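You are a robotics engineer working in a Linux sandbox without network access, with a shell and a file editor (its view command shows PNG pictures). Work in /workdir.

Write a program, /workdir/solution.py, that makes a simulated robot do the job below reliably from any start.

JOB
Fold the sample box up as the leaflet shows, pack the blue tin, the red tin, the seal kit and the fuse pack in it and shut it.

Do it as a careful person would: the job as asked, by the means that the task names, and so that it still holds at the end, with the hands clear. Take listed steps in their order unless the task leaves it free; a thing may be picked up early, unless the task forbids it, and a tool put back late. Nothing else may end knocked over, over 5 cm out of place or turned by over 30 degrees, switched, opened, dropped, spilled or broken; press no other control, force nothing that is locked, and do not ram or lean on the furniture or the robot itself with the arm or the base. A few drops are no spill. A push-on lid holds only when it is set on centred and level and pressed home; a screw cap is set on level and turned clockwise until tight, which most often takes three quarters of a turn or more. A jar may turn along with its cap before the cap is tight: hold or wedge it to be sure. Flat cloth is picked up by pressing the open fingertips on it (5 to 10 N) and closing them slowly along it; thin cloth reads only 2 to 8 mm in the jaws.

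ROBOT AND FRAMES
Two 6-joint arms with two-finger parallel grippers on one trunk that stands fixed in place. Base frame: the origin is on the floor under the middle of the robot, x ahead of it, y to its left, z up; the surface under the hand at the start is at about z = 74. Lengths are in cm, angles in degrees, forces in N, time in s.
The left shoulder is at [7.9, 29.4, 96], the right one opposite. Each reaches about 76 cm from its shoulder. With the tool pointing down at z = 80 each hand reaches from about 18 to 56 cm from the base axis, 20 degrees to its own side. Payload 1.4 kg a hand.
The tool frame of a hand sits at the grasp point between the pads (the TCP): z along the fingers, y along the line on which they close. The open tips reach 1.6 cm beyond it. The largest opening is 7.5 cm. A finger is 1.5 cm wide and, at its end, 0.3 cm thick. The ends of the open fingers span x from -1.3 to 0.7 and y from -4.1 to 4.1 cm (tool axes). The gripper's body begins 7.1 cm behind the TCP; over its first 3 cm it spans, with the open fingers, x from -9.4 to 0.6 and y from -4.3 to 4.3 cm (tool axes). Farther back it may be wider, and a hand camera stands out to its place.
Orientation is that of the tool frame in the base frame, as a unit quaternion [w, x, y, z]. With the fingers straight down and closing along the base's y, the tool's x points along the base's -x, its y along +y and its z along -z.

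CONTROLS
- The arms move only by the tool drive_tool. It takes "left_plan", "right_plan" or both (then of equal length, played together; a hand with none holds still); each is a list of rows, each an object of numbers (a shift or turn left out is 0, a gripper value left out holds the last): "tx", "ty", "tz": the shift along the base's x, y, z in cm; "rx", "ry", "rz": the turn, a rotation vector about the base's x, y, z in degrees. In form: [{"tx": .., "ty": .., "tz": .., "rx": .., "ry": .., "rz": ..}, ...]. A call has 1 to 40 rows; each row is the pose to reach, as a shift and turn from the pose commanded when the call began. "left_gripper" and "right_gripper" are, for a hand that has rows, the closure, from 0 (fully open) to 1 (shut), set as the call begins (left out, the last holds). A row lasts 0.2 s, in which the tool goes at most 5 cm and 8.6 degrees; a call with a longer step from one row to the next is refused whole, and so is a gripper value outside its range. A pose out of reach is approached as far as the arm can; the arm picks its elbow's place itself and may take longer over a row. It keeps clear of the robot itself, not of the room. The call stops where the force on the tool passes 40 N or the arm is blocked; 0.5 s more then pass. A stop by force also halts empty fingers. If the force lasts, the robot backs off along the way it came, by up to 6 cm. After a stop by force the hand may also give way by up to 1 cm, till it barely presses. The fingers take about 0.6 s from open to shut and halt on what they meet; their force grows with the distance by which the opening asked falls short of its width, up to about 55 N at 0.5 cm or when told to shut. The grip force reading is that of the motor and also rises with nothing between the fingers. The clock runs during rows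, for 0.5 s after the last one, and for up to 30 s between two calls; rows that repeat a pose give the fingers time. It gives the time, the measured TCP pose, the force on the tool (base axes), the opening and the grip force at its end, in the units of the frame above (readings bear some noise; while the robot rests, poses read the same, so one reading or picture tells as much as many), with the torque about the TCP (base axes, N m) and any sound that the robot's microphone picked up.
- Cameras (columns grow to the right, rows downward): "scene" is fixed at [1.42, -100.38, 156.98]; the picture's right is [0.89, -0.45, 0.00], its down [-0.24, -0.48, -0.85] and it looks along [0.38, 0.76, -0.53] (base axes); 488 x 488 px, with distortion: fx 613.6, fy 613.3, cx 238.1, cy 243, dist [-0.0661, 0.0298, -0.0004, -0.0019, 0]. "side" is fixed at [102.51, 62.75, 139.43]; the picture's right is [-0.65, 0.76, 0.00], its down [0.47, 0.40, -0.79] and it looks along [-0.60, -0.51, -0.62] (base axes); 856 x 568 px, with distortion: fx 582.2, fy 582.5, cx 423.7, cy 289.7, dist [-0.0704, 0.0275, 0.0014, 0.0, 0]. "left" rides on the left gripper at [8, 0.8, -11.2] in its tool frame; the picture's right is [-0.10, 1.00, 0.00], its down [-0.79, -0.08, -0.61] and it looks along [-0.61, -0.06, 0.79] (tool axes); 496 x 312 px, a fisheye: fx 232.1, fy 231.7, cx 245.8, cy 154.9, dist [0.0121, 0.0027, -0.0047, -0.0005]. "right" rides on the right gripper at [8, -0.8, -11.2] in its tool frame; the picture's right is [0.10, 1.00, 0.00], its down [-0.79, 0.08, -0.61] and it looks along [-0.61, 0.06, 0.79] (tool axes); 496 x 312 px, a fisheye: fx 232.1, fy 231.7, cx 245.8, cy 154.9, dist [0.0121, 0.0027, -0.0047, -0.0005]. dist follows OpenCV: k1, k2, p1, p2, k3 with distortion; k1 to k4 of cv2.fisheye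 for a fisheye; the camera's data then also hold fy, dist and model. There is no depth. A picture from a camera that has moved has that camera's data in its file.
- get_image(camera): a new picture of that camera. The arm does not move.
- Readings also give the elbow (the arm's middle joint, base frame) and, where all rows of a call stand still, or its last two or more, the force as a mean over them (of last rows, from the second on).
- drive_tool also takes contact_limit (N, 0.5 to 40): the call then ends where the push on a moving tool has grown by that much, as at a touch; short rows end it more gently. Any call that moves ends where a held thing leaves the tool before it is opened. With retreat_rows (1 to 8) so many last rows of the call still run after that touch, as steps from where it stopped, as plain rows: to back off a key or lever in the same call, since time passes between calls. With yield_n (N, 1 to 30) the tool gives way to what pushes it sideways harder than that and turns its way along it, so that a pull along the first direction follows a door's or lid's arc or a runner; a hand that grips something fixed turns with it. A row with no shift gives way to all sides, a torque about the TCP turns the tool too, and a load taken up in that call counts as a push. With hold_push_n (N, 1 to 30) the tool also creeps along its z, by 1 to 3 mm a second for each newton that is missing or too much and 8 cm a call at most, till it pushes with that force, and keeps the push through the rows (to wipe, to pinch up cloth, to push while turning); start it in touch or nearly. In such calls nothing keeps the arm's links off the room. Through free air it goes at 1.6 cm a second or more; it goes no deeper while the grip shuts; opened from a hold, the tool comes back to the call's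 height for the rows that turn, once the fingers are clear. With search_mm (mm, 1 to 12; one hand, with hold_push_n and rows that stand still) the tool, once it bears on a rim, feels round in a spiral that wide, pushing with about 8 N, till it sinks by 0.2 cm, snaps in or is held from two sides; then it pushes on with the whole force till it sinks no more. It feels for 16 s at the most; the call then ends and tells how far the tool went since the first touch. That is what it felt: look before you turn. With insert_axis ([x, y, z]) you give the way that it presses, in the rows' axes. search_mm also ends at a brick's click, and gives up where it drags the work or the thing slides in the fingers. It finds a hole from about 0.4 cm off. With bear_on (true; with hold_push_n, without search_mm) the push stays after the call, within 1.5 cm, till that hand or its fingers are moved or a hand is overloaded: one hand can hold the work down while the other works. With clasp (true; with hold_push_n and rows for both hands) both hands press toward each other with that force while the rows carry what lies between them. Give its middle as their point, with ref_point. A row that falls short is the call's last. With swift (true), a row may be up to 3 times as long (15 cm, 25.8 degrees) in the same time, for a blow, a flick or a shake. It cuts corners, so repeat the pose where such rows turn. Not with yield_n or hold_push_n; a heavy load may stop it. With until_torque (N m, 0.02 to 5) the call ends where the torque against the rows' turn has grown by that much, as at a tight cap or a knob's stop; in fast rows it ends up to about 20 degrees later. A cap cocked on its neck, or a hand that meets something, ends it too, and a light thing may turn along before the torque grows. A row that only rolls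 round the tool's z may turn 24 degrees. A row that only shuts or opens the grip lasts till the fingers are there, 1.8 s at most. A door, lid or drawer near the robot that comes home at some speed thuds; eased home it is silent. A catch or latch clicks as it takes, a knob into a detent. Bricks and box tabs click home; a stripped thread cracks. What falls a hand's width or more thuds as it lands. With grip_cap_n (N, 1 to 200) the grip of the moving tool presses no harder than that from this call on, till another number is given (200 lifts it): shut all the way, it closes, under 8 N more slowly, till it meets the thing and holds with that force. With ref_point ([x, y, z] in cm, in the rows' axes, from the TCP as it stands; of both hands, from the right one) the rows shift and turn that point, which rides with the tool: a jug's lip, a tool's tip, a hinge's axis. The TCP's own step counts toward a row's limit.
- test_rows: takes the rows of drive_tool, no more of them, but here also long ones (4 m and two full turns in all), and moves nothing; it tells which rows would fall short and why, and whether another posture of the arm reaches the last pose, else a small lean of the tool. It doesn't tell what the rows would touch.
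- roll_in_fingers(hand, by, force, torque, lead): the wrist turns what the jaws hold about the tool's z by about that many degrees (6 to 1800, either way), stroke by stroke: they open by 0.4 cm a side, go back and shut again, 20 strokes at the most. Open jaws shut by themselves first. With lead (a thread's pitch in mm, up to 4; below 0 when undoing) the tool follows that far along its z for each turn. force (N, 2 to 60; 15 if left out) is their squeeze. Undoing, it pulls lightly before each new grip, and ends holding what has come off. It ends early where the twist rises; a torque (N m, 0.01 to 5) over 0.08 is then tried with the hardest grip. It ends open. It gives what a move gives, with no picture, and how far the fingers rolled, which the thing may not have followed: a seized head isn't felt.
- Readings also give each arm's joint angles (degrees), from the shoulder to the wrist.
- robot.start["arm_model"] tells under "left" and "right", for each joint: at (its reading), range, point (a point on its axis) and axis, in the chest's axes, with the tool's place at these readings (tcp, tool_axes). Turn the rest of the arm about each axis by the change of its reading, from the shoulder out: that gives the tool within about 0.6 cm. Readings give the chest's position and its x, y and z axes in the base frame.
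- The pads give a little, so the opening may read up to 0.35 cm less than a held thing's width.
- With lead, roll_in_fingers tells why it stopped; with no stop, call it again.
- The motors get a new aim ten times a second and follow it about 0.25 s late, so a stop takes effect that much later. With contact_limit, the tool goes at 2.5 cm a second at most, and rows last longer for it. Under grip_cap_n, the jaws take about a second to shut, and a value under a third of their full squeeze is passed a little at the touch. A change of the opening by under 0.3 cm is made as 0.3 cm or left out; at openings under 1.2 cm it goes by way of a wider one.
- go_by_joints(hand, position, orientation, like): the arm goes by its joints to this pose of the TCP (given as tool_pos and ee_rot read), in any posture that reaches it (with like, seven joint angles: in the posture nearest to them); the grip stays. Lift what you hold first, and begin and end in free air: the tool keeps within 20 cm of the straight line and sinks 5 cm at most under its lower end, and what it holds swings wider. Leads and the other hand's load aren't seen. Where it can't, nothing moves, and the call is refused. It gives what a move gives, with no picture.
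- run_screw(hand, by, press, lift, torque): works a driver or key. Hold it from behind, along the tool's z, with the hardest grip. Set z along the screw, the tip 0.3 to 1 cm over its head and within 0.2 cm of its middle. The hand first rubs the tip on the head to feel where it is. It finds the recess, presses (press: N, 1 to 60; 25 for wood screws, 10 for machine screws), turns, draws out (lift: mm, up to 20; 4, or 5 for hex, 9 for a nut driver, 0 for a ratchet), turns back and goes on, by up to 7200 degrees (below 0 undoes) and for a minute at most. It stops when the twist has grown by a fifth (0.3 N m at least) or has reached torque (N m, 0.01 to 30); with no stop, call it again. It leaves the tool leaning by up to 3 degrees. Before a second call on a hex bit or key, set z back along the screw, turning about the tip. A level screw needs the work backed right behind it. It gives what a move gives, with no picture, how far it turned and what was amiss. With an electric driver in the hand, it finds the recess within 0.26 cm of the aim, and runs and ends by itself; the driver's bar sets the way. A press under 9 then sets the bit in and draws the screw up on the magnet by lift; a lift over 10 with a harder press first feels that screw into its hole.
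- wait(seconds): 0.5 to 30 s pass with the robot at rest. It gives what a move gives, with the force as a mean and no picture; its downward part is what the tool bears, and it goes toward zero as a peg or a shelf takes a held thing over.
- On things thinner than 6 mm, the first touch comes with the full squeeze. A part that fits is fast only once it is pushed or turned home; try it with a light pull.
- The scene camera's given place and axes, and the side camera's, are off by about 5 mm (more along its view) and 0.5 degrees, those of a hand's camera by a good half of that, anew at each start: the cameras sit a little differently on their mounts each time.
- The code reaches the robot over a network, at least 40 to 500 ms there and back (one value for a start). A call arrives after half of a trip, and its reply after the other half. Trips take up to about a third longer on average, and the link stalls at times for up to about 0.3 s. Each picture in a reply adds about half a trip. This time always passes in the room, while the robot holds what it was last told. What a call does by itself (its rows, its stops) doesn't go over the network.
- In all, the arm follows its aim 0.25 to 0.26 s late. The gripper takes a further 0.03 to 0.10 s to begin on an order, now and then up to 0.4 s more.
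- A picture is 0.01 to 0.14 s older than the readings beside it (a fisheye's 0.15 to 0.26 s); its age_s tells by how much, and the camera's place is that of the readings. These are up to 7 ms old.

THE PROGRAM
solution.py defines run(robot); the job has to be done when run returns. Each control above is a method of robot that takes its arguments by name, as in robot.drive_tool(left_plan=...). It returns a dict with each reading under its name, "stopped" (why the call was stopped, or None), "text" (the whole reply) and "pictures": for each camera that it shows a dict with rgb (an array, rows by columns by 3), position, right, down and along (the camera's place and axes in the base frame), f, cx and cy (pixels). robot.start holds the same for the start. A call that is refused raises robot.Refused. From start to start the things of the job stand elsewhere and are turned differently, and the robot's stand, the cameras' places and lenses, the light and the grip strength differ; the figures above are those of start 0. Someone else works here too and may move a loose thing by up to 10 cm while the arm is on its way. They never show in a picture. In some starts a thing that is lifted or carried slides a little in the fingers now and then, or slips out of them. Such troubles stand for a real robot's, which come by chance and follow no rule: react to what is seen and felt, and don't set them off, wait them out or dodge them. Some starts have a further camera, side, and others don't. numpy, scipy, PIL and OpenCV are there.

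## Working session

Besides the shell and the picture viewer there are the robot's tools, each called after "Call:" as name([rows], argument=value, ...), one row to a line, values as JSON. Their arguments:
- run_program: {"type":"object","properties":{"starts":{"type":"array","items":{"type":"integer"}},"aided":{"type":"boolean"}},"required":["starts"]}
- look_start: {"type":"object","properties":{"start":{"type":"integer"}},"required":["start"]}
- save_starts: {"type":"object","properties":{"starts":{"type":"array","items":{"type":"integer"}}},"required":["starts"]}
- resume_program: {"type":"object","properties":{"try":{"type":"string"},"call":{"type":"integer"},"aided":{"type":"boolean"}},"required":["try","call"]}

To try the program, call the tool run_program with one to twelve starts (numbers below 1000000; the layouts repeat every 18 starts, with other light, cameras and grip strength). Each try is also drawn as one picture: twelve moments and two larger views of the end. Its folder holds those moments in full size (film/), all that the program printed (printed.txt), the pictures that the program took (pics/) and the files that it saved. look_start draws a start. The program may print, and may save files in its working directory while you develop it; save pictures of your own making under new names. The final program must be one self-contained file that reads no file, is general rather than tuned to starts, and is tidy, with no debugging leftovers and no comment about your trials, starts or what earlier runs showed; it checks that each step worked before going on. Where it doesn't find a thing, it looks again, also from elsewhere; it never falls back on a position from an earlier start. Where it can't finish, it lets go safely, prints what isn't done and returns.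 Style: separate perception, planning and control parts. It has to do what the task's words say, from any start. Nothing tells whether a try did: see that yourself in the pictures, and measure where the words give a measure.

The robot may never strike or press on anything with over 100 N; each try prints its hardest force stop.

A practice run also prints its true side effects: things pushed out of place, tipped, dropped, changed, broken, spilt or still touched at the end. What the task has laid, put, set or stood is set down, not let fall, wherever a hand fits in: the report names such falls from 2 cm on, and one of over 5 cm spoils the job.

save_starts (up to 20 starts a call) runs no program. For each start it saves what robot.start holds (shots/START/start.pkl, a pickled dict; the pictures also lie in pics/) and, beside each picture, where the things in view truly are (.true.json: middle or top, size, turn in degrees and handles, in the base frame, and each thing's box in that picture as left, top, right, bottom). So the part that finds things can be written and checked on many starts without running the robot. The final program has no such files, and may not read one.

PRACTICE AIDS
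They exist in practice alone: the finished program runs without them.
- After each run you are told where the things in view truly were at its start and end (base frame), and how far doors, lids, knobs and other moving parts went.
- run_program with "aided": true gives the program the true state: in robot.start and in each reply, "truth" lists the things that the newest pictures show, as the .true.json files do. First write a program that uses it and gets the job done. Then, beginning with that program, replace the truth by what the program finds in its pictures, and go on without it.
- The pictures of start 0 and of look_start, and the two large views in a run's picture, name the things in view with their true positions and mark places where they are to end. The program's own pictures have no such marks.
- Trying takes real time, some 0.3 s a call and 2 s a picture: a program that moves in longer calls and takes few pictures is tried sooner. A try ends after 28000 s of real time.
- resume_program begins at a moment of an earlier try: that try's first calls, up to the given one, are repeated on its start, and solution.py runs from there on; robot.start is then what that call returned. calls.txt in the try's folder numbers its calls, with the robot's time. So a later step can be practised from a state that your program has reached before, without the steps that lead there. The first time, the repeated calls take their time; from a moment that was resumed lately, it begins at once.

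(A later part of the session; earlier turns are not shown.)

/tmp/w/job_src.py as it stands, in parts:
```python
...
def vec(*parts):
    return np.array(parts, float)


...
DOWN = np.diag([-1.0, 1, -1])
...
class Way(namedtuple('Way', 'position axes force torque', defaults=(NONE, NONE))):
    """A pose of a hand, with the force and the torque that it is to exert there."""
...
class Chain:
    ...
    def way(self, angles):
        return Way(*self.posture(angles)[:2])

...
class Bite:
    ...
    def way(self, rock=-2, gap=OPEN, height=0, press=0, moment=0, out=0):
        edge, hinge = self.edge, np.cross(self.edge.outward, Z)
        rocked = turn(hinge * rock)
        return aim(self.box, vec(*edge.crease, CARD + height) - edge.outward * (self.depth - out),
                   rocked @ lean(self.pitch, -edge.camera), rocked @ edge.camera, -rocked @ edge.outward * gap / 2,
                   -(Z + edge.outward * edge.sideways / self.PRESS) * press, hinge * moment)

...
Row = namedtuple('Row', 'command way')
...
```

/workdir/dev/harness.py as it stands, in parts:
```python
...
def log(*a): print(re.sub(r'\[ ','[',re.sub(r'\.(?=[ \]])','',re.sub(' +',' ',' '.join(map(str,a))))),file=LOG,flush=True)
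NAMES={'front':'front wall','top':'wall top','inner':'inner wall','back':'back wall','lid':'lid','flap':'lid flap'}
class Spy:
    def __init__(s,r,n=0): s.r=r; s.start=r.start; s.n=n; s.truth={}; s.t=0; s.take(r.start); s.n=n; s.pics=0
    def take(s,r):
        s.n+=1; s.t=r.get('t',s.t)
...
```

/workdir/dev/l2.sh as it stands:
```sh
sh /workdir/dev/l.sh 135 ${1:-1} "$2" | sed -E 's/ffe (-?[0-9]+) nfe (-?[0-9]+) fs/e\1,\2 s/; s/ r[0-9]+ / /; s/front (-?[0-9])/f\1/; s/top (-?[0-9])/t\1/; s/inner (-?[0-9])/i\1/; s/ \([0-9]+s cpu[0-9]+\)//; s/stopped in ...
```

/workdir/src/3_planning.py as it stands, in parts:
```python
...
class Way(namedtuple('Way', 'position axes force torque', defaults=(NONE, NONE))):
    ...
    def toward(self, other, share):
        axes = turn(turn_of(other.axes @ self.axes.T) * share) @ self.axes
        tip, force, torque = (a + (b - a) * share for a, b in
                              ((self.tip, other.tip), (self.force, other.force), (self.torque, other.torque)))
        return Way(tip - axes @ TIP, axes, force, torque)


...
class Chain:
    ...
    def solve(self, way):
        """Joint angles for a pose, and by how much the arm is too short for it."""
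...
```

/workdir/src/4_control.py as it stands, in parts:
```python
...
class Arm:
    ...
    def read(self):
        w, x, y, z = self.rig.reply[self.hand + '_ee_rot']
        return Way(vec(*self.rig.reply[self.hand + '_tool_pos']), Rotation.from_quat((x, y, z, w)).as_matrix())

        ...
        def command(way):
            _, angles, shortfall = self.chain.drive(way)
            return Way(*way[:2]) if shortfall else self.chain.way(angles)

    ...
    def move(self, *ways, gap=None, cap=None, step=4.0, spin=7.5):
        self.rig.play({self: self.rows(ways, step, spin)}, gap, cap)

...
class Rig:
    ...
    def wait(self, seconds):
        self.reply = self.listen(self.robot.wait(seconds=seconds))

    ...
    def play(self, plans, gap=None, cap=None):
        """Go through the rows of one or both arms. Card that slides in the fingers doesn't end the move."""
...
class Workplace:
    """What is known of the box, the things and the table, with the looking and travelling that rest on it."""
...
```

```bash
cd /workdir; cat src/2_perception.py
```

```text
# =============================================================================
# Perception
# =============================================================================

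class View:
    """A picture with its camera, and what each pixel seems to show.

    slack tells how far the camera's place (cm) and direction (degrees) may be off.
    """

    def __init__(self, picture, slack):
        self.lens = {key: picture[key] for key in ('f', 'fy', 'cx', 'cy', 'dist', 'model')}
        self.position = np.array(picture['position'], float)
        self.axes = np.array([picture[key] for key in ('right', 'down', 'along')], float).T
        self.slack = np.repeat(slack, 3)
        rgb = cv2.GaussianBlur(picture['rgb'].astype(np.float32), (0, 0), 0.7)
        red, green, blue = np.log(rgb + 8).transpose(2, 0, 1)
        warmth, greenness, value = red - blue, green - (red + blue) / 2, rgb.max(2)
        bluish = (abs(warmth + 0.33) < 0.2) & (abs(greenness - 0.02) < 0.06) & (value > 80)
        table = [np.median(a[bluish]) for a in (warmth, greenness, value)] if bluish.sum() > 1500 else (-0.3, 0.02, 170)
        self.warmth, self.greenness, self.value = warmth - table[0], greenness - table[1], value / table[2]
        shade = np.clip(self.warmth - 0.8, 0, 0.5)
        self.card = (self.value > 0.4 - 0.6 * shade) & (self.warmth > 0.5) & (abs(self.greenness - 0.05 - shade / 4) < 0.11)
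        self.table = (self.value > 0.4) & (abs(self.warmth) < 0.2) & (abs(self.greenness) < 0.06)
        bare = self.table | (self.value > 0.15) & (self.warmth < 0.08)
        self.lit = (self.value > 0.4) | self.card | bare
        self.label = (self.value > 1) & (abs(self.warmth - 0.35) < 0.2)
        self.contrast = (rgb[..., 0] - rgb[..., 2]) / table[2]
        self.card_votes = (1.3 * self.card - 0.7 * bare - 0.3 * self.lit).astype(np.float32)[::2, ::2].copy()

    def moved(self, step):
        view = copy.copy(self)
        view.position, view.axes = self.position + step[:3], turn(step[3:]) @ self.axes
        return view

    def project(self, points):
        x, y, z = np.moveaxis((points - self.position) @ self.axes, -1, 0)
        k = self.lens['dist']
        if self.lens['model'] == 'fisheye':
            r = np.hypot(x, y) + 1e-9
            angle = np.arctan2(r, z)
            a2 = np.minimum(angle ** 2, 2.2)
            scale = angle * (1 + a2 * (k[0] + a2 * (k[1] + a2 * (k[2] + a2 * k[3])))) / r
            a, b = x * scale, y * scale
        else:
            x, y = x / np.maximum(z, 1), y / np.maximum(z, 1)
            r2 = x * x + y * y
            scale = 1 + r2 * (k[0] + r2 * (k[1] + r2 * k[4]))
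            a = x * scale + 2 * k[2] * x * y + k[3] * (r2 + 2 * x * x)
            b = y * scale + k[2] * (r2 + 2 * y * y) + 2 * k[3] * x * y
        return np.clip(np.stack([self.lens['f'] * a + self.lens['cx'], self.lens['fy'] * b + self.lens['cy']], -1), -9e3, 9e3)

    def from_above(self, image, height):
        """An image of this view laid over the grid of the table, as if all it shows were at that height."""
        return sample(image, self.project(GRID + Z * height))

    def cover(self, outlines, scale=1):
        """The pixels that these outlines cover."""
        pixels = np.split(self.project(np.vstack(outlines)) / scale, np.cumsum([len(o) for o in outlines])[:-1])
        return paint(self.lit[::scale, ::scale].shape, pixels)

    def colour(self, name):
        """The pixels that have the colour of a thing."""
        warmth, greenness = self.warmth, self.greenness
        return (self.value > 0.3) & {
            'blue tin': (warmth + 2 * greenness < -0.27) & (warmth < -0.08),
            'red tin': (warmth > 0.5) & (greenness < -0.1),
            'seal kit': (greenness > 0.13) & (warmth < 0.55) & (warmth + greenness > 0.25),
            'fuse pack': (warmth > 0.55) & (greenness > 0.02)}[name]


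CELL = 0.5
GRID = np.stack(np.meshgrid(np.arange(8, 90, CELL), np.arange(-72, 72, CELL), [TABLE], indexing='ij'), -1)[:, :, 0]


def on_grid(points):
    """Column and row of places on the grid of the table."""
    return (np.asarray(points)[..., 1::-1] - GRID[0, 0, 1::-1]) / CELL


def sample(image, pixels):
    pixels = np.asarray(pixels, np.float32)
    flat = pixels if pixels.ndim == 3 else pixels.reshape(1, -1, 2)
    return cv2.remap(image.astype(np.float32), flat[..., 0], flat[..., 1], cv2.INTER_LINEAR).reshape(pixels.shape[:-1])


def paint(shape, polygons):
    mask = np.zeros(shape, np.uint8)
    for polygon in polygons:
        cv2.fillPoly(mask, [np.round(polygon * 16).astype(np.int32)], 1, shift=4)
    return mask


def cells_under(outlines):
    return paint(GRID.shape[:2], [on_grid(outline) for outline in outlines])


def distance_to(mask):
    """For each cell of the grid, how far the nearest cell of a mask is."""
    return cv2.distanceTransform(np.uint8(mask == 0), cv2.DIST_L2, 5) * CELL


def climb(state, score, steps, halvings=3):
    """Pattern search for the state with the best score."""
    best = score(state)
    for level in range(halvings + 1):
        for _ in range(12):
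            before = best
            for name, step in steps.items():
                for sign in (1, -1):
                    other = state.but({name: state[name] + sign * step / 2 ** level})
                    value = score(other)
                    if value > best:
                        state, best = other, value
                        break
            if best == before:
                break
    return state, best


# --- the box -----------------------------------------------------------------

Fit = namedtuple('Fit', 'box doubt moves information support')


def doubts(degrees, *creases):
    return dict.fromkeys(creases, degrees)


def overlap(box, views):
    """How well the box covers the card in the views."""
    outlines = box.outlines()
    return sum(cv2.sumElems(view.card_votes * view.cover(outlines, 2))[0] for view in views)


def search_box(box, views, spread):
    """Coarse search for the place and for the angles that are in doubt; spread gives the doubt of each."""
    def score(other):
        return overlap(other, views) - 3 * sum(((other[name] - box[name]) / spread[name]) ** 2 for name in spread)

    steps = {name: min(doubt, 4 if name in 'xy' else 8) for name, doubt in spread.items()}
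    found = climb(box, score, {name: step for name, step in steps.items() if name not in CREASES}, 2)[0]
    for name in 2 * [name for name in CREASES if spread.get(name, 0) > 8]:
        angles = box[name] + np.arange(-2.5 * spread[name], 2.5 * spread[name], 5)
        least = -60 if 'ear' in name.split() else -3
        found = max([found] + [found.but({name: a}) for a in angles if least < a < 130], key=score)
    return climb(found, score, steps, 2)[0]


def _edges():
    points, directions, panels = [], [], []
    for index, panel in enumerate(PANELS.values()):
        p, d = along_outline(panel.outline, 0.7)
        middle = (p + np.roll(p, -1, 0)) / 2
        points, directions, panels = points + [middle], directions + [d], panels + [index] * len(p)
    return np.vstack(points), np.vstack(directions), np.array(panels)


EDGE_POINTS, EDGE_DIRECTIONS, EDGE_PANELS = _edges()
Matches = namedtuple('Matches', 'points panels normals pixels expected')


def place_points(box, points, panels):
    frames = box.panel_frames()
    axes, origins = np.array([f[0] for f in frames])[panels], np.array([f[1] for f in frames])[panels]
    return np.einsum('nij,nj->ni', axes, points) + origins


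def match_outline(box, view, reach):
    """For points on the box's outline in a view, the nearby pixels where the card really ends."""
    def pixels_of(points):
        return view.project(place_points(box, points, EDGE_PANELS))

    middle = pixels_of(EDGE_POINTS)
    normals = unit(pixels_of(EDGE_POINTS + 0.1 * EDGE_DIRECTIONS) - middle)[:, ::-1] * [1, -1]
    covered = view.cover(box.outlines())
    ahead, behind = (sample(covered, middle + normals * side * 2.5) for side in (1, -1))
    normals *= np.where(ahead < behind, 1, -1)[:, None]
    face = np.sign(((pixels_of(EDGE_POINTS + Z * CARD / 2) - middle) * normals).sum(1))
    points = EDGE_POINTS + Z * CARD / 2 * face[:, None]
    pixels = pixels_of(points)
    free = (abs(ahead - behind) > 0.9) & (sample(covered, pixels + 5 * normals) < 0.1)
    keep = free & (sample(view.lit, pixels + 3 * normals) > 0.9) & (sample(view.lit, pixels - 3 * normals) > 0.9)
    points, panels, normals, pixels = points[keep], EDGE_PANELS[keep], normals[keep], pixels[keep]
    if not keep.any():
        return Matches(points, panels, normals, pixels, 0)
    offsets = np.arange(-reach - 3, reach + 3.1, 0.5)
    line = pixels[:, None] + normals[:, None] * offsets[:, None]
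    contrast, card, lit = (sample(image, line) for image in (view.contrast, view.card, view.lit))
    drop = contrast[:, 4:-8] - contrast[:, 8:-4]
    drop *= (card[:, :-12] > 0.5) & (card[:, 12:] < 0.5) & (lit[:, 12:] > 0.9) & (lit[:, 9:-3] > 0.9)
    best = np.clip((drop / (1 + 0.5 * (offsets[6:-6] / reach) ** 2)).argmax(1), 1, drop.shape[1] - 2)
    before, peak, after = (drop[np.arange(len(best)), best + i] for i in (-1, 0, 1))
    good = (peak > 0.08) & (peak >= np.maximum(before, after))
    shift = offsets[6:-6][best] + 0.25 * (before - after) / np.minimum(before - 2 * peak + after, -1e-6)
    return Matches(points[good], panels[good], normals[good], (pixels + normals * shift[:, None])[good], len(good))


def refine_box(box, views, spread, expected=None, reaches=(8, 5, 3, 3)):
    """Fit the box's outline to the views, letting each camera move within its slack."""
    names, count = list(spread), len(spread)
    stiffness = np.concatenate([list(spread.values())] + [view.slack for view in views]) ** -2.0
    prior = np.r_[[(expected or box)[name] for name in names], np.zeros(6 * len(views))]
    state = np.r_[[box[name] for name in names], np.zeros(6 * len(views))]

    def unpack(state):
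        return box.but(zip(names, state)), [v.moved(m) for v, m in zip(views, state[count:].reshape(-1, 6))]

    def misses(state):
        guess, cameras = unpack(state)
        return np.concatenate([((view.project(place_points(guess, m.points, m.panels)) - m.pixels) * m.normals).sum(1)
                               for view, m in zip(cameras, matches)])

    for reach in reaches:
        guess, cameras = unpack(state)
        matches = [match_outline(guess, view, reach) for view in cameras]
        miss = misses(state)
        slope = np.stack([(misses(state + 0.02 * e) - miss) / 0.02 for e in np.eye(len(state))], 1)
        for _ in range(4):
            weight = 0.5 / (1 + (miss * 4 / reach) ** 2)
            information = slope.T @ (slope * weight[:, None])
            step = np.linalg.solve(information + np.diag(stiffness), slope.T @ (weight * miss) + stiffness * (state - prior))
            state, miss = state - step, miss - slope @ step
    doubt = dict(zip(names, np.sqrt(np.diag(np.linalg.inv(information + np.diag(stiffness))))))
    support = (abs(miss) < 1.5).sum() / max(40, sum(m.expected for m in matches))
    return Fit(unpack(state)[0], doubt, state[count:].reshape(-1, 6), information, support)


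def fit_box(box, views, spread):
    """The best fit of the box, tried from several angles of each crease that is in great doubt."""
    fit = refine_box(search_box(box, views, spread), views, spread, box)
    for name in [name for name in CREASES if spread.get(name, 0) > 20]:
        starts = [fit.box.but({name: angle}) for angle in range(0, 121, 20) if 12 < abs(angle - fit.box[name]) < 2 * spread[name]]
        fits = [refine_box(start, views, spread, box) for start in starts]
        fit = max([fit] + fits, key=lambda other: other.support + 0.01 * (other is fit))
    return fit


def fit_camera(box, view):
    """How the camera of a view has to move so that the flat blank lies where it is seen."""
    seen, _ = climb(box, lambda other: overlap(other, [view]), {'x': 2, 'y': 2, 'yaw': 3}, 2)
    spin = vec(0, 0, box['yaw'] - seen['yaw'])
    shift = box.world(NONE) + turn(spin) @ (view.position - seen.world(NONE)) - view.position
    loose = view.moved(np.r_[shift, spin])
    loose.slack = np.repeat((2.0, 6.0), 3)
    fit = refine_box(box, [loose], {}, reaches=(20, 14, 9, 6, 4, 3, 3))
    total = turn_of(turn(fit.moves[0, 3:]) @ turn(spin))
    return fit._replace(moves=np.r_[shift + fit.moves[0, :3], total])


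FINGER_EDGES = [((0.5, 4.1, 1.12), (0, 1, 0.2)), ((0.5, 4.185, 0.72), (0, 1, 0.2)), ((0.5, 4.295, 0.12), (0, 1, 0.2)),
                ((0.5, 4.4, -0.48), (0, 1, 0.2)), ((0.5, 4.53, -1), (0, 1, 0.25)), ((0.05, 3.8, 1.43), (0, -1, 0.25)),
                ((-0.67, 3.8, 1.19), (0, -1, 0.2)), ((-1.17, 3.8, 0.69), (0, -1, 0.15))] + 3 * [((0.5, 3.94, 1.58), (0, 0, 1))]


def fit_mount(view, position, axes):
    """How far a hand's camera sits from its given place (tool axes), from the outline of the open fingers."""
    edges = np.array([np.array(edge) * [1, side, 1] for side in (1, -1) for edge in FINGER_EDGES]) @ axes.T
    points = edges[:, 0] + position
    brightness = np.clip(view.value, 0.28, 0.72)
    pixels = view.project(points)
    normals = unit(view.project(points + 0.05 * edges[:, 1]) - pixels)
    slopes = np.stack([(view.project(points - 0.01 * axis) - pixels) / 0.01 for axis in axes.T], -1)
    shifts = np.mgrid[-0.9:0.91:0.06, -0.9:0.91:0.06, -0.9:0.91:0.06].reshape(3, -1).T
    moved = pixels + np.einsum('pik,gk->gpi', slopes, shifts)
    shift = shifts[(sample(brightness, moved + 1.2 * normals) - sample(brightness, moved - 1.2 * normals)).sum(1).argmax()]
    offsets = np.arange(-3, 3.1, 0.25)
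    for _ in range(3):
        line = view.project(points - axes @ shift)[:, None] + normals[:, None] * offsets[:, None]
        rise = np.clip(np.diff(sample(brightness, line)), 0, None) ** 2
        misses = rise @ (offsets[1:] - 0.125) / (rise.sum(1) + 1e-9)
        shift = shift + np.linalg.lstsq(np.einsum('pi,pik->pk', normals, slopes), misses, rcond=None)[0]
    return shift


def find_blank(views):
    """Where the flat blank lies, from views in which it may be anywhere."""
    votes = sum(view.from_above(1.0 * view.card - view.table - 0.3 * (view.lit & ~view.card), CARD) for view in views)
    votes = np.clip(votes, -1, 1)
    best = None
    for yaw in range(0, 360, 4):
        shape = paint((161, 161), [o[:, 1::-1] / CELL + 80 for o in Box.flat(0, 0, yaw).outlines()])
        rim = cv2.dilate(shape, np.ones((7, 7))) - shape
        score = cv2.filter2D(votes, -1, shape.astype(np.float32) - rim, borderType=cv2.BORDER_CONSTANT)
        cell = np.unravel_index(score.argmax(), score.shape)
        if best is None or score[cell] > best[0]:
            best = score[cell], Box.flat(*GRID[cell][:2], yaw)
    spread = {'x': 3, 'y': 3, 'yaw': 6}
    middle = best[1].world(V * 7.8)
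    about = Box.flat(*(2 * middle - best[1].world(NONE))[:2], best[1]['yaw'] + 180)
    return max((refine_box(box, views, spread, reaches=(20, 14, 9, 6, 4, 3)) for box in (best[1], about)),
               key=lambda fit: fit.support)


# --- the things and the table ------------------------------------------------

def thing_votes(view, name, box):
    """For each pixel, how much it speaks for a thing on the table and how much against."""
    beside_box = cv2.dilate(view.cover(box.outlines()), np.ones((5, 5))) == 0
    own = view.colour(name) & (beside_box | (name != 'fuse pack'))
    return own, np.where(own, 1, 0.5 * view.label - view.table).astype(np.float32)


def packed_votes(view, name):
    """The same for a thing in the tray, where the fuse pack stands out by its label and its bright rim."""
    own = view.colour(name)
    if name == 'fuse pack':
        coloured = np.any([view.colour(other) for other in THINGS if other != name], 0)
        own = (own & (view.warmth > 0.95) & (view.greenness > 0.12) & (view.value > 1)) | view.label
        own &= cv2.blur(np.float32(coloured), (25, 25)) < 0.1
    return own, np.where(own, 1, 0.5 * view.label - 0.4 * view.card - view.table).astype(np.float32)


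def disc(inner, outer):
    r = np.hypot(*np.mgrid[-14:15, -14:15]) * CELL
    kernel = ((r >= inner) & (r < outer)).astype(np.float32)
    return kernel / kernel.sum()


def spot_thing(name, views, box, near=None):
    """The likeliest place of a thing on the table, or None: a patch of its colour with table around it."""
    scores = []
    for view in views:
        own, votes = thing_votes(view, name, box)
        colour, body = (cv2.filter2D(view.from_above(a, 1.3), -1, disc(0, 2.7)) for a in (own, votes))
        table, more = (cv2.filter2D(view.from_above(a, 0.5), -1, disc(5, 7)) for a in (view.table, own))
        alone = np.clip(table * 2, 0, 1) * np.clip(1.3 - 8 * more, 0, 1)
        scores.append(np.clip(colour * 4, 0, 1) * np.clip(body, 0, 1) * alone + 0.5 * np.minimum(body + 0.5, 0))
    score = np.sum(scores, 0) * (abs(GRID[..., 1]) < 64)
    if near is not None:
        score *= norm(GRID[..., :2] - near.foot[:2]) < 14
    cell = np.unravel_index(score.argmax(), score.shape)
    return Thing(name=name, x=GRID[cell][0], y=GRID[cell][1], z=TABLE, yaw=0.0) if score[cell] > 0.25 else None


def fit_thing(thing, views, votes):
    """Fit a thing's outline to votes in the views."""
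    def tally(other):
        total = 0
        for view, image in zip(views, votes):
            hull = cv2.convexHull(view.project(other.corners()).astype(np.float32))[:, 0]
            corner, size = hull.min(0) - 1, np.minimum(np.ptp(hull, axis=0) + 2, 200)
            fine = np.moveaxis(np.mgrid[:size[1]:0.5, :size[0]:0.5][::-1], 0, -1)
            inside = paint(fine.shape[:2], [(hull - corner) * 2]) > 0
            total += sample(image, fine + corner)[inside].sum()
        return total

    steps = {'x': 0.8, 'y': 0.8} if thing.kind.round else {'x': 0.8, 'y': 0.8, 'yaw': 12}
    starts = [thing] if thing.kind.round else [thing.but(yaw=thing['yaw'] + a) for a in (0, 45, 90, 135)]
    return max((climb(start, tally, steps) for start in starts), key=lambda found: found[1])[0]


def find_thing(name, views, box, near=None):
    thing = spot_thing(name, views, box, near)
    if thing is None:
        return None
    return fit_thing(thing, views, [thing_votes(view, name, box)[1] for view in views])


def find_packed(name, view, box):
    """A thing that lies in the tray, or None."""
    own, votes = packed_votes(view, name)
    score = cv2.filter2D(view.from_above(own, CARD + THING_HEIGHT), -1, disc(0, 2.2))
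    score *= abs(box.local(GRID)[..., :2]).max(-1) < 8
    cell = np.unravel_index(score.argmax(), score.shape)
    if score[cell] < 0.3:
        return None
    return fit_thing(Thing(name=name, x=GRID[cell][0], y=GRID[cell][1], z=TABLE + CARD, yaw=0.0), [view], [votes])


def find_table(views, box, things):
    """The cells of the grid that are table top, with or without the box and the things on them."""
    bare = np.max([view.from_above(view.table, 0) for view in views], 0) > 0.5
    taken = cells_under(box.outlines())
    top = bare | (distance_to(taken) < 1.5)
    for thing in things:
        top |= norm(GRID[..., :2] - thing.foot[:2]) < thing.radius + 2
    top = cv2.morphologyEx(np.uint8(top), cv2.MORPH_CLOSE, np.ones((3, 3)))
    top = cv2.morphologyEx(top, cv2.MORPH_OPEN, np.ones((5, 5)))
    parts = cv2.connectedComponents(top)[1]
    top = parts == parts[tuple(np.int32(on_grid(box.world(NONE))[::-1]))]
    share = (bare & top).sum(1) / np.maximum(1, (distance_to(taken) > 1.5)[:, abs(GRID[0, :, 1]) < 45].sum(1))
    edge = GRID[np.argmax(share > 0.3), 0, 0]
    return top & (GRID[..., 0] >= edge), edge


def find_furniture(top):
    """Points that stand for whatever takes up the far part of the table."""
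    depth = distance_to(top)
    taken = ((GRID[..., 0] > 54) & (depth > 0.9))[::3, ::3]
    cells, depth = GRID[::3, ::3][taken], depth[::3, ::3][taken]
    return np.vstack([cells[(depth > height / 12) & (depth < height / 12 + 5)] + Z * height for height in range(0, 32, 2)])
```

```bash
cd /workdir; for s in 4 8 12; do echo "### $s"; sed -n '/== ck3/,/== ck5/p' runs/093_start$s/log.txt | sed -E 's/; the commanded.*//; s/stopped in row [0-9]+ //; s/ L1514//; s/ v3 s0\.[0-9]+//' | cut -c1-110; done
```

```text
### 4
== ck3 n91 t133 (34s cpu1) make room (40.9,2.1,169) 
 look 119 e(0.1,0.0,0) at(39.7,4.1,-180) ns 0/0
 124 l [-10.9 -5.5 1.9] d[-0.3 -0.4 0.3] r1 F[5 1 -25] g6.14 ns 39
 look 130 e(0.0,0.1,-0) at(39.6,4.1,-180) ns 12/18
 135 l [-10.7 -5.7 2.3] d[-0.7 -0.6 0.4] r2 F[4 2 -24] g5.18 ns 69
 look 141 e(-0.1,0.1,-0) at(39.4,4.1,-180) ns 34/37
 TEXT 147 227.5 ['(left hand): the held thing left the tool
 149 l [-9.1 -5.8 1 ] d[-1.3 -0.8 0.4] r4 F[3 -1 -29] g0.96 ns 130
 look 155 e(-0.0,0.1,-0) at(39.9,4.4,-179) ns 73/74 nfe -2/-1 nbe -3/-1
 TEXT 159 246.3 ['(left hand): the force on the tool passed its limit at 40 N (the readings are from after the
 161 l [-7.2 -5.5 2.3] d[-0.8 -0.4 0.4] r2 F[6 0 -28] g5.64 ns 108
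 look 167 e(-0.0,0.1,0) at(39.0,4.5,-178) ns 73/74
 174 l [-7.3 -5.9 1.3] d[-1.6 -0.8 0.5] r4 F[2 0 -25] g1.75 ns 148
 look 180 e(0.1,0.0,-1) at(39.1,4.5,-179) ns 85/86 nfe -12/-11 nbe -11/-11
== ck4 n180 t277 (151s cpu7) raise the near side (39.1,4.5,-179) ns 86 nfe -11 nbe -11
 look 211 e(0.1,0.0,-1) at(35.0,4.0,-176) fs 0/0
 216 l [10.9 -5.1 1.1] d[0.7 -0 -0 ] r2 F[-3 1 -27] g5.76 fs 25 ns 86
 look 223 e(0.2,0.1,-0) at(35.3,4.1,-176) fs 8/9
 228 l [10.1 -5.2 1.9] d[0.4 0 0.1] r1 F[-1 0 -28] g5.59 fs 54 ns 86
 look 234 e(0.0,0.2,-0) at(35.6,4.1,-176) fs 29/28
 241 l [10.6 -5.1 1.7] d[1.7 0.2 0.7] r5 F[-6 2 -26] g3.86 fs 69 ns 86
 look 247 e(0.0,0.1,0) at(35.2,3.9,-175) fs 39/38
 253 l [8.3 -5.1 0.8] d[0.7 0 0.1] r2 F[-2 1 -26] g1.15 fs 123 ns 86
 look 259 e(0.0,0.1,0) at(35.3,3.8,-175) fs 72/70 ffe -1/0 fbe 1/1
 266 l [6.8 -5 1.2] d[0.9 0.1 0.4] r4 F[-1 1 -26] g1.73 fs 142 ns 85
 look 272 e(-0.0,0.2,-0) at(35.1,3.7,-175) fs 84/83 ffe -3/-2 fbe -2/-2
== ck5 n272 t431 (168s cpu7) raise the far side (35.1,3.7,-175) fs 83 ffe -2 fbe -2 ns 85 nfe -11 nbe -11
### 8
== ck3 n77 t130 (20s cpu0) make room (36.0,-8.8,-2) 
 look 82 v1 s0.83 e(-0.4,0.3,0) at(36.0,-8.8,-2)
 look 97 e(-0.3,0.3,0) at(39.2,-4.4,0) ns -0/0
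 102 r [-10.7 -5.5 1.9] d[-0.6 -0.3 0.3] r1 F[5 1 -26] g5.94 ns 38
 look 108 e(-0.3,0.3,1) at(39.0,-4.4,0) ns 14/18
 113 r [-11.3 -5.5 2.6] d[-1.5 -0.7 0.8] r4 F[0 -1 -1] g4.12 ns 31
 look 120 e(-0.6,0.2,0) at(39.2,-4.9,-1) ns 26/31
 TEXT 122 221.9 ["right SHORT: row 5 (row 5: the arm would meet the robot's body; short by 0.8 cm and 1.0 degr
PRINT 122 raise the near side: a move was cut short (out of reach) (39.2,-4.9,-1) ns 31
 right r [-18 -6.8 5.8] d[0 0 0] r0 F[1 -1 0] g7.49 x 39
 left l [0.1 23.1 12.8] d[0.2 0.2 -0.2] r1 F[0 0 0] g0.00 x 39
 look 132 e(-0.4,0.4,1) at(39.2,-4.9,-1) ns 28/31 nfe -1/0 nbe -0/0
 look 151 e(-0.3,0.2,1) at(39.3,-4.0,0) ns 27/31
 158 r [-8.7 -5.9 1.1] d[-1.2 -0.7 0.5] r4 F[4 1 -25] g0.99 ns 133
 look 164 e(-0.3,0.4,1) at(39.1,-4.0,0) ns 76/76 nfe -2/-0 nbe -1/-0
 171 r [-6.9 -6 1.5] d[-1.5 -0.6 0.6] r5 F[1 -1 -22] g1.82 ns 148
 look 177 e(-0.3,0.2,1) at(39.0,-4.1,0) ns 87/87 nfe -13/-12 nbe -11/-11
== ck4 n177 t328 (185s cpu10) raise the near side (39.0,-4.1,0) ns 87 nfe -12 nbe -11
 look 197 e(-0.2,0.2,0) at(35.1,-3.8,-3) fs -0/0
 202 r [11.1 -5.4 1.3] d[0.4 0 0.1] r1 F[-5 0 -24] g6.40 fs 25 ns 87
 look 209 e(-0.2,0.4,0) at(35.3,-3.8,-3) fs 8/9
 214 r [10.4 -5.3 2 ] d[0.2 0.3 0.2] r2 F[-4 0 -26] g5.94 fs 54 ns 87
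 look 220 e(-0.2,0.4,1) at(35.6,-3.8,-2) fs 28/28
 TEXT 225 434.5 ['(right hand): the force on the tool passed its limit at 40 N (the readings are from after th
 227 r [11.4 -5.5 1.7] d[1.3 0.1 0.4] r3 F[-5 1 -26] g4.19 fs 58 ns 87
 look 233 e(-0.3,0.4,1) at(34.2,-3.0,-5) fs 36/35
 240 r [8.5 -5.1 0.8] d[1.3 0.4 0.2] r3 F[-5 4 -25] g0.99 fs 136 ns 86
 look 246 e(-0.4,0.3,1) at(34.0,-2.8,-6) fs 81/78 ffe -3/-1 fbe -2/-1
 253 r [6.5 -4.8 1.2] d[1.4 0.6 0.3] r4 F[-6 1 -25] g1.75 fs 152 ns 86
 look 259 e(-0.4,0.3,0) at(33.8,-2.7,-7) fs 90/88 ffe -24/-26 fbe -25/-26
== ck5 n259 t500 (182s cpu6) raise the far side (33.8,-2.7,-7) fs 88 ffe -26 fbe -26 ns 86 nfe -12 nbe -11
### 12
== ck3 n76 t111 (18s cpu0) make room (45.6,-13.4,23) 
 look 81 v1 s0.89 e(1.0,0.3,1) at(45.6,-13.4,23)
 look 108 e(0.8,0.4,2) at(42.8,-3.7,4) ns -0/0
 113 r [-11.8 -5.5 1.7] d[-0.4 -0.4 0.1] r1 F[6 0 -25] g6.10 ns 38
 look 119 e(0.9,0.3,2) at(42.7,-3.7,4) ns 14/17
 124 r [-12.6 -5.9 1.9] d[-1 -0.8 0.1] r3 F[5 1 -24] g4.32 ns 59
 look 130 e(0.6,0.5,1) at(43.3,-3.6,4) ns 24/29
 138 r [-9.8 -6 0.9] d[-1.1 -0.8 0.3] r3 F[3 0 -23] g0.92 ns 135
 look 144 e(0.7,0.5,2) at(43.2,-3.7,4) ns 77/77 nfe -0/-1 nbe -2/-1
 151 r [-7.8 -5.9 1.1] d[-1.3 -0.5 0.2] r5 F[12 3 -24] g1.72 ns 153
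 look 157 e(0.8,0.4,2) at(43.1,-3.7,4) ns 89/90 nfe -0/-26 nbe -25/-26
== ck4 n157 t253 (143s cpu6) raise the near side (43.1,-3.7,4) ns 90 nfe -26 nbe -26
 look 187 e(0.8,0.3,1) at(35.3,-3.6,-4) fs -0/0
 192 r [10 -5.3 1.1] d[0.3 0.3 -0 ] r2 F[-3 0 -23] g6.32 fs 24 ns 89
 look 199 e(0.8,0.4,1) at(35.4,-3.7,-4) fs 8/8
 204 r [9.4 -5 1.9] d[0.4 0.7 0 ] r3 F[-2 0 -26] g5.64 fs 55 ns 89
 look 210 e(0.6,0.4,1) at(35.5,-3.6,-4) fs 30/28
 TEXT 215 362.3 ['(right hand): the held thing left the tool
 TEXT 218 367.1 ['(right hand): the held thing left the tool
 TEXT 219 368.9 ['(right hand): the held thing left the tool
 221 r [8.3 -5.2 0.2] d[0.6 1.3 -0.5] r4 F[-2 3 -28] g0.88 fs 112 ns 89
 look 227 e(0.7,0.4,1) at(34.5,-2.9,-3) fs 67/64 ffe -1/0 fbe -0/0
 TEXT 233 393.5 ['(right hand): the held thing left the tool
 TEXT 234 394.7 ['(right hand): the held thing left the tool
 236 r [8.1 -4.3 0.9] d[1.1 1.5 0.1] r5 F[-4 -1 -23] g1.76 fs 113 ns 89
 look 242 e(0.6,0.2,2) at(32.6,-2.2,-6) fs 76/74 ffe -1/0 fbe -0/0
 look 246 e(0.7,0.4,2) at(32.6,-2.2,-6) fs 76/74 ffe -1/0 fbe -0/0
 253 r [5.3 -4.8 1.1] d[1 0.8 0.2] r4 F[-4 0 -23] g1.84 fs 149 ns 89
 look 260 v1 s0.75 e(0.4,0.4,1) at(32.6,-2.1,-7)
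 look 274 e(0.5,0.3,2) at(34.6,-3.2,-6) fs 89/87 ffe -13/-12 fbe -12/-12
== ck5 n274 t461 (231s cpu9) raise the far side (34.6,-3.2,-6) fs 87 ffe -12 fbe -12 ns 89 nfe -26 nbe -26
```

```bash
cd /workdir; ls runs/093_start0 | head -30; sed -n 298,304p runs/093_start0/calls.txt | cut -c1-400; ls dev; grep -n "friction\|settle" dev/*.py old* 2>/dev/null | head
```

```text
calls.txt
ck1.pkl
ck2.pkl
ck3.pkl
ck4.pkl
film
film.png
job_src.py
log.txt
looks
pics
printed.txt
solution.py
298 461.5 s drive_tool
299 464.2 s drive_tool
300 466.6 s drive_tool
301 468.0 s drive_tool
302 472.6 s wait
303 474.0 s drive_tool
304 475.4 s drive_tool
__pycache__
c.sh
cal1.py
cal2.py
cal3.py
cal_all.pkl
cam.py
ctl.py
dry.py
ed.py
geo.py
grip.py
harness.py
joints.txt
kfit.py
kin.py
l.sh
l2.sh
lid.py
lk.py
log.txt
model.py
mont.py
ov.py
rig.py
s.sh
scan1.py
steps.py
t.py
t1.py
t2.py
t3.py
tips.py
top.py
v.py
```

```bash
cd /workdir; cat > solution.py <<'EOF'
import sys; sys.path.insert(0,'/workdir/dev')
from harness import *
def run(robot):
    place=Workplace(robot); rig=place.rig
    for arm in place.arms:
        ch=arm.chain
        rd=lambda:np.array(rig.reply[arm.hand+'_joint angles'])[[0,1,3,4,5,6]]
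        for pos in ((31,30,92),(45,12,88)):
            w=Way(vec(pos[0],pos[1]*arm.side,pos[2]),DOWN); arm.move(w); q0=ch.solve(arm.command)[0]
            out=[]
            for d in (5,-5,5,-5):
                q=q0+d*vec(1,-.5,.5,1,1,1)
                t=ch.way(q); n=4
                rows=[Row(arm.command.toward(t,(i+1)/n),t) for i in range(n)]
                rig.play({arm:rows}); out.append(ch.solve(arm.read())[0]-q)
                if len(out)==4: rig.wait(3); out.append(ch.solve(arm.read())[0]-q)
            out=np.array(out)*[1,-1,1,1,1,1]
            log(arm.hand[0],pos,'lag',((out[1]+out[3]-out[0]-out[2])/4).round(2).tolist(),'bias',(out[:4].mean(0)*[1,-1,1,1,1,1]).round(2).tolist(),'creep',abs(out[4]-out[3]).max().round(2))
        arm.move(Way(vec(31,30*arm.side,95),DOWN))
EOF
```

```text
(no output)
```

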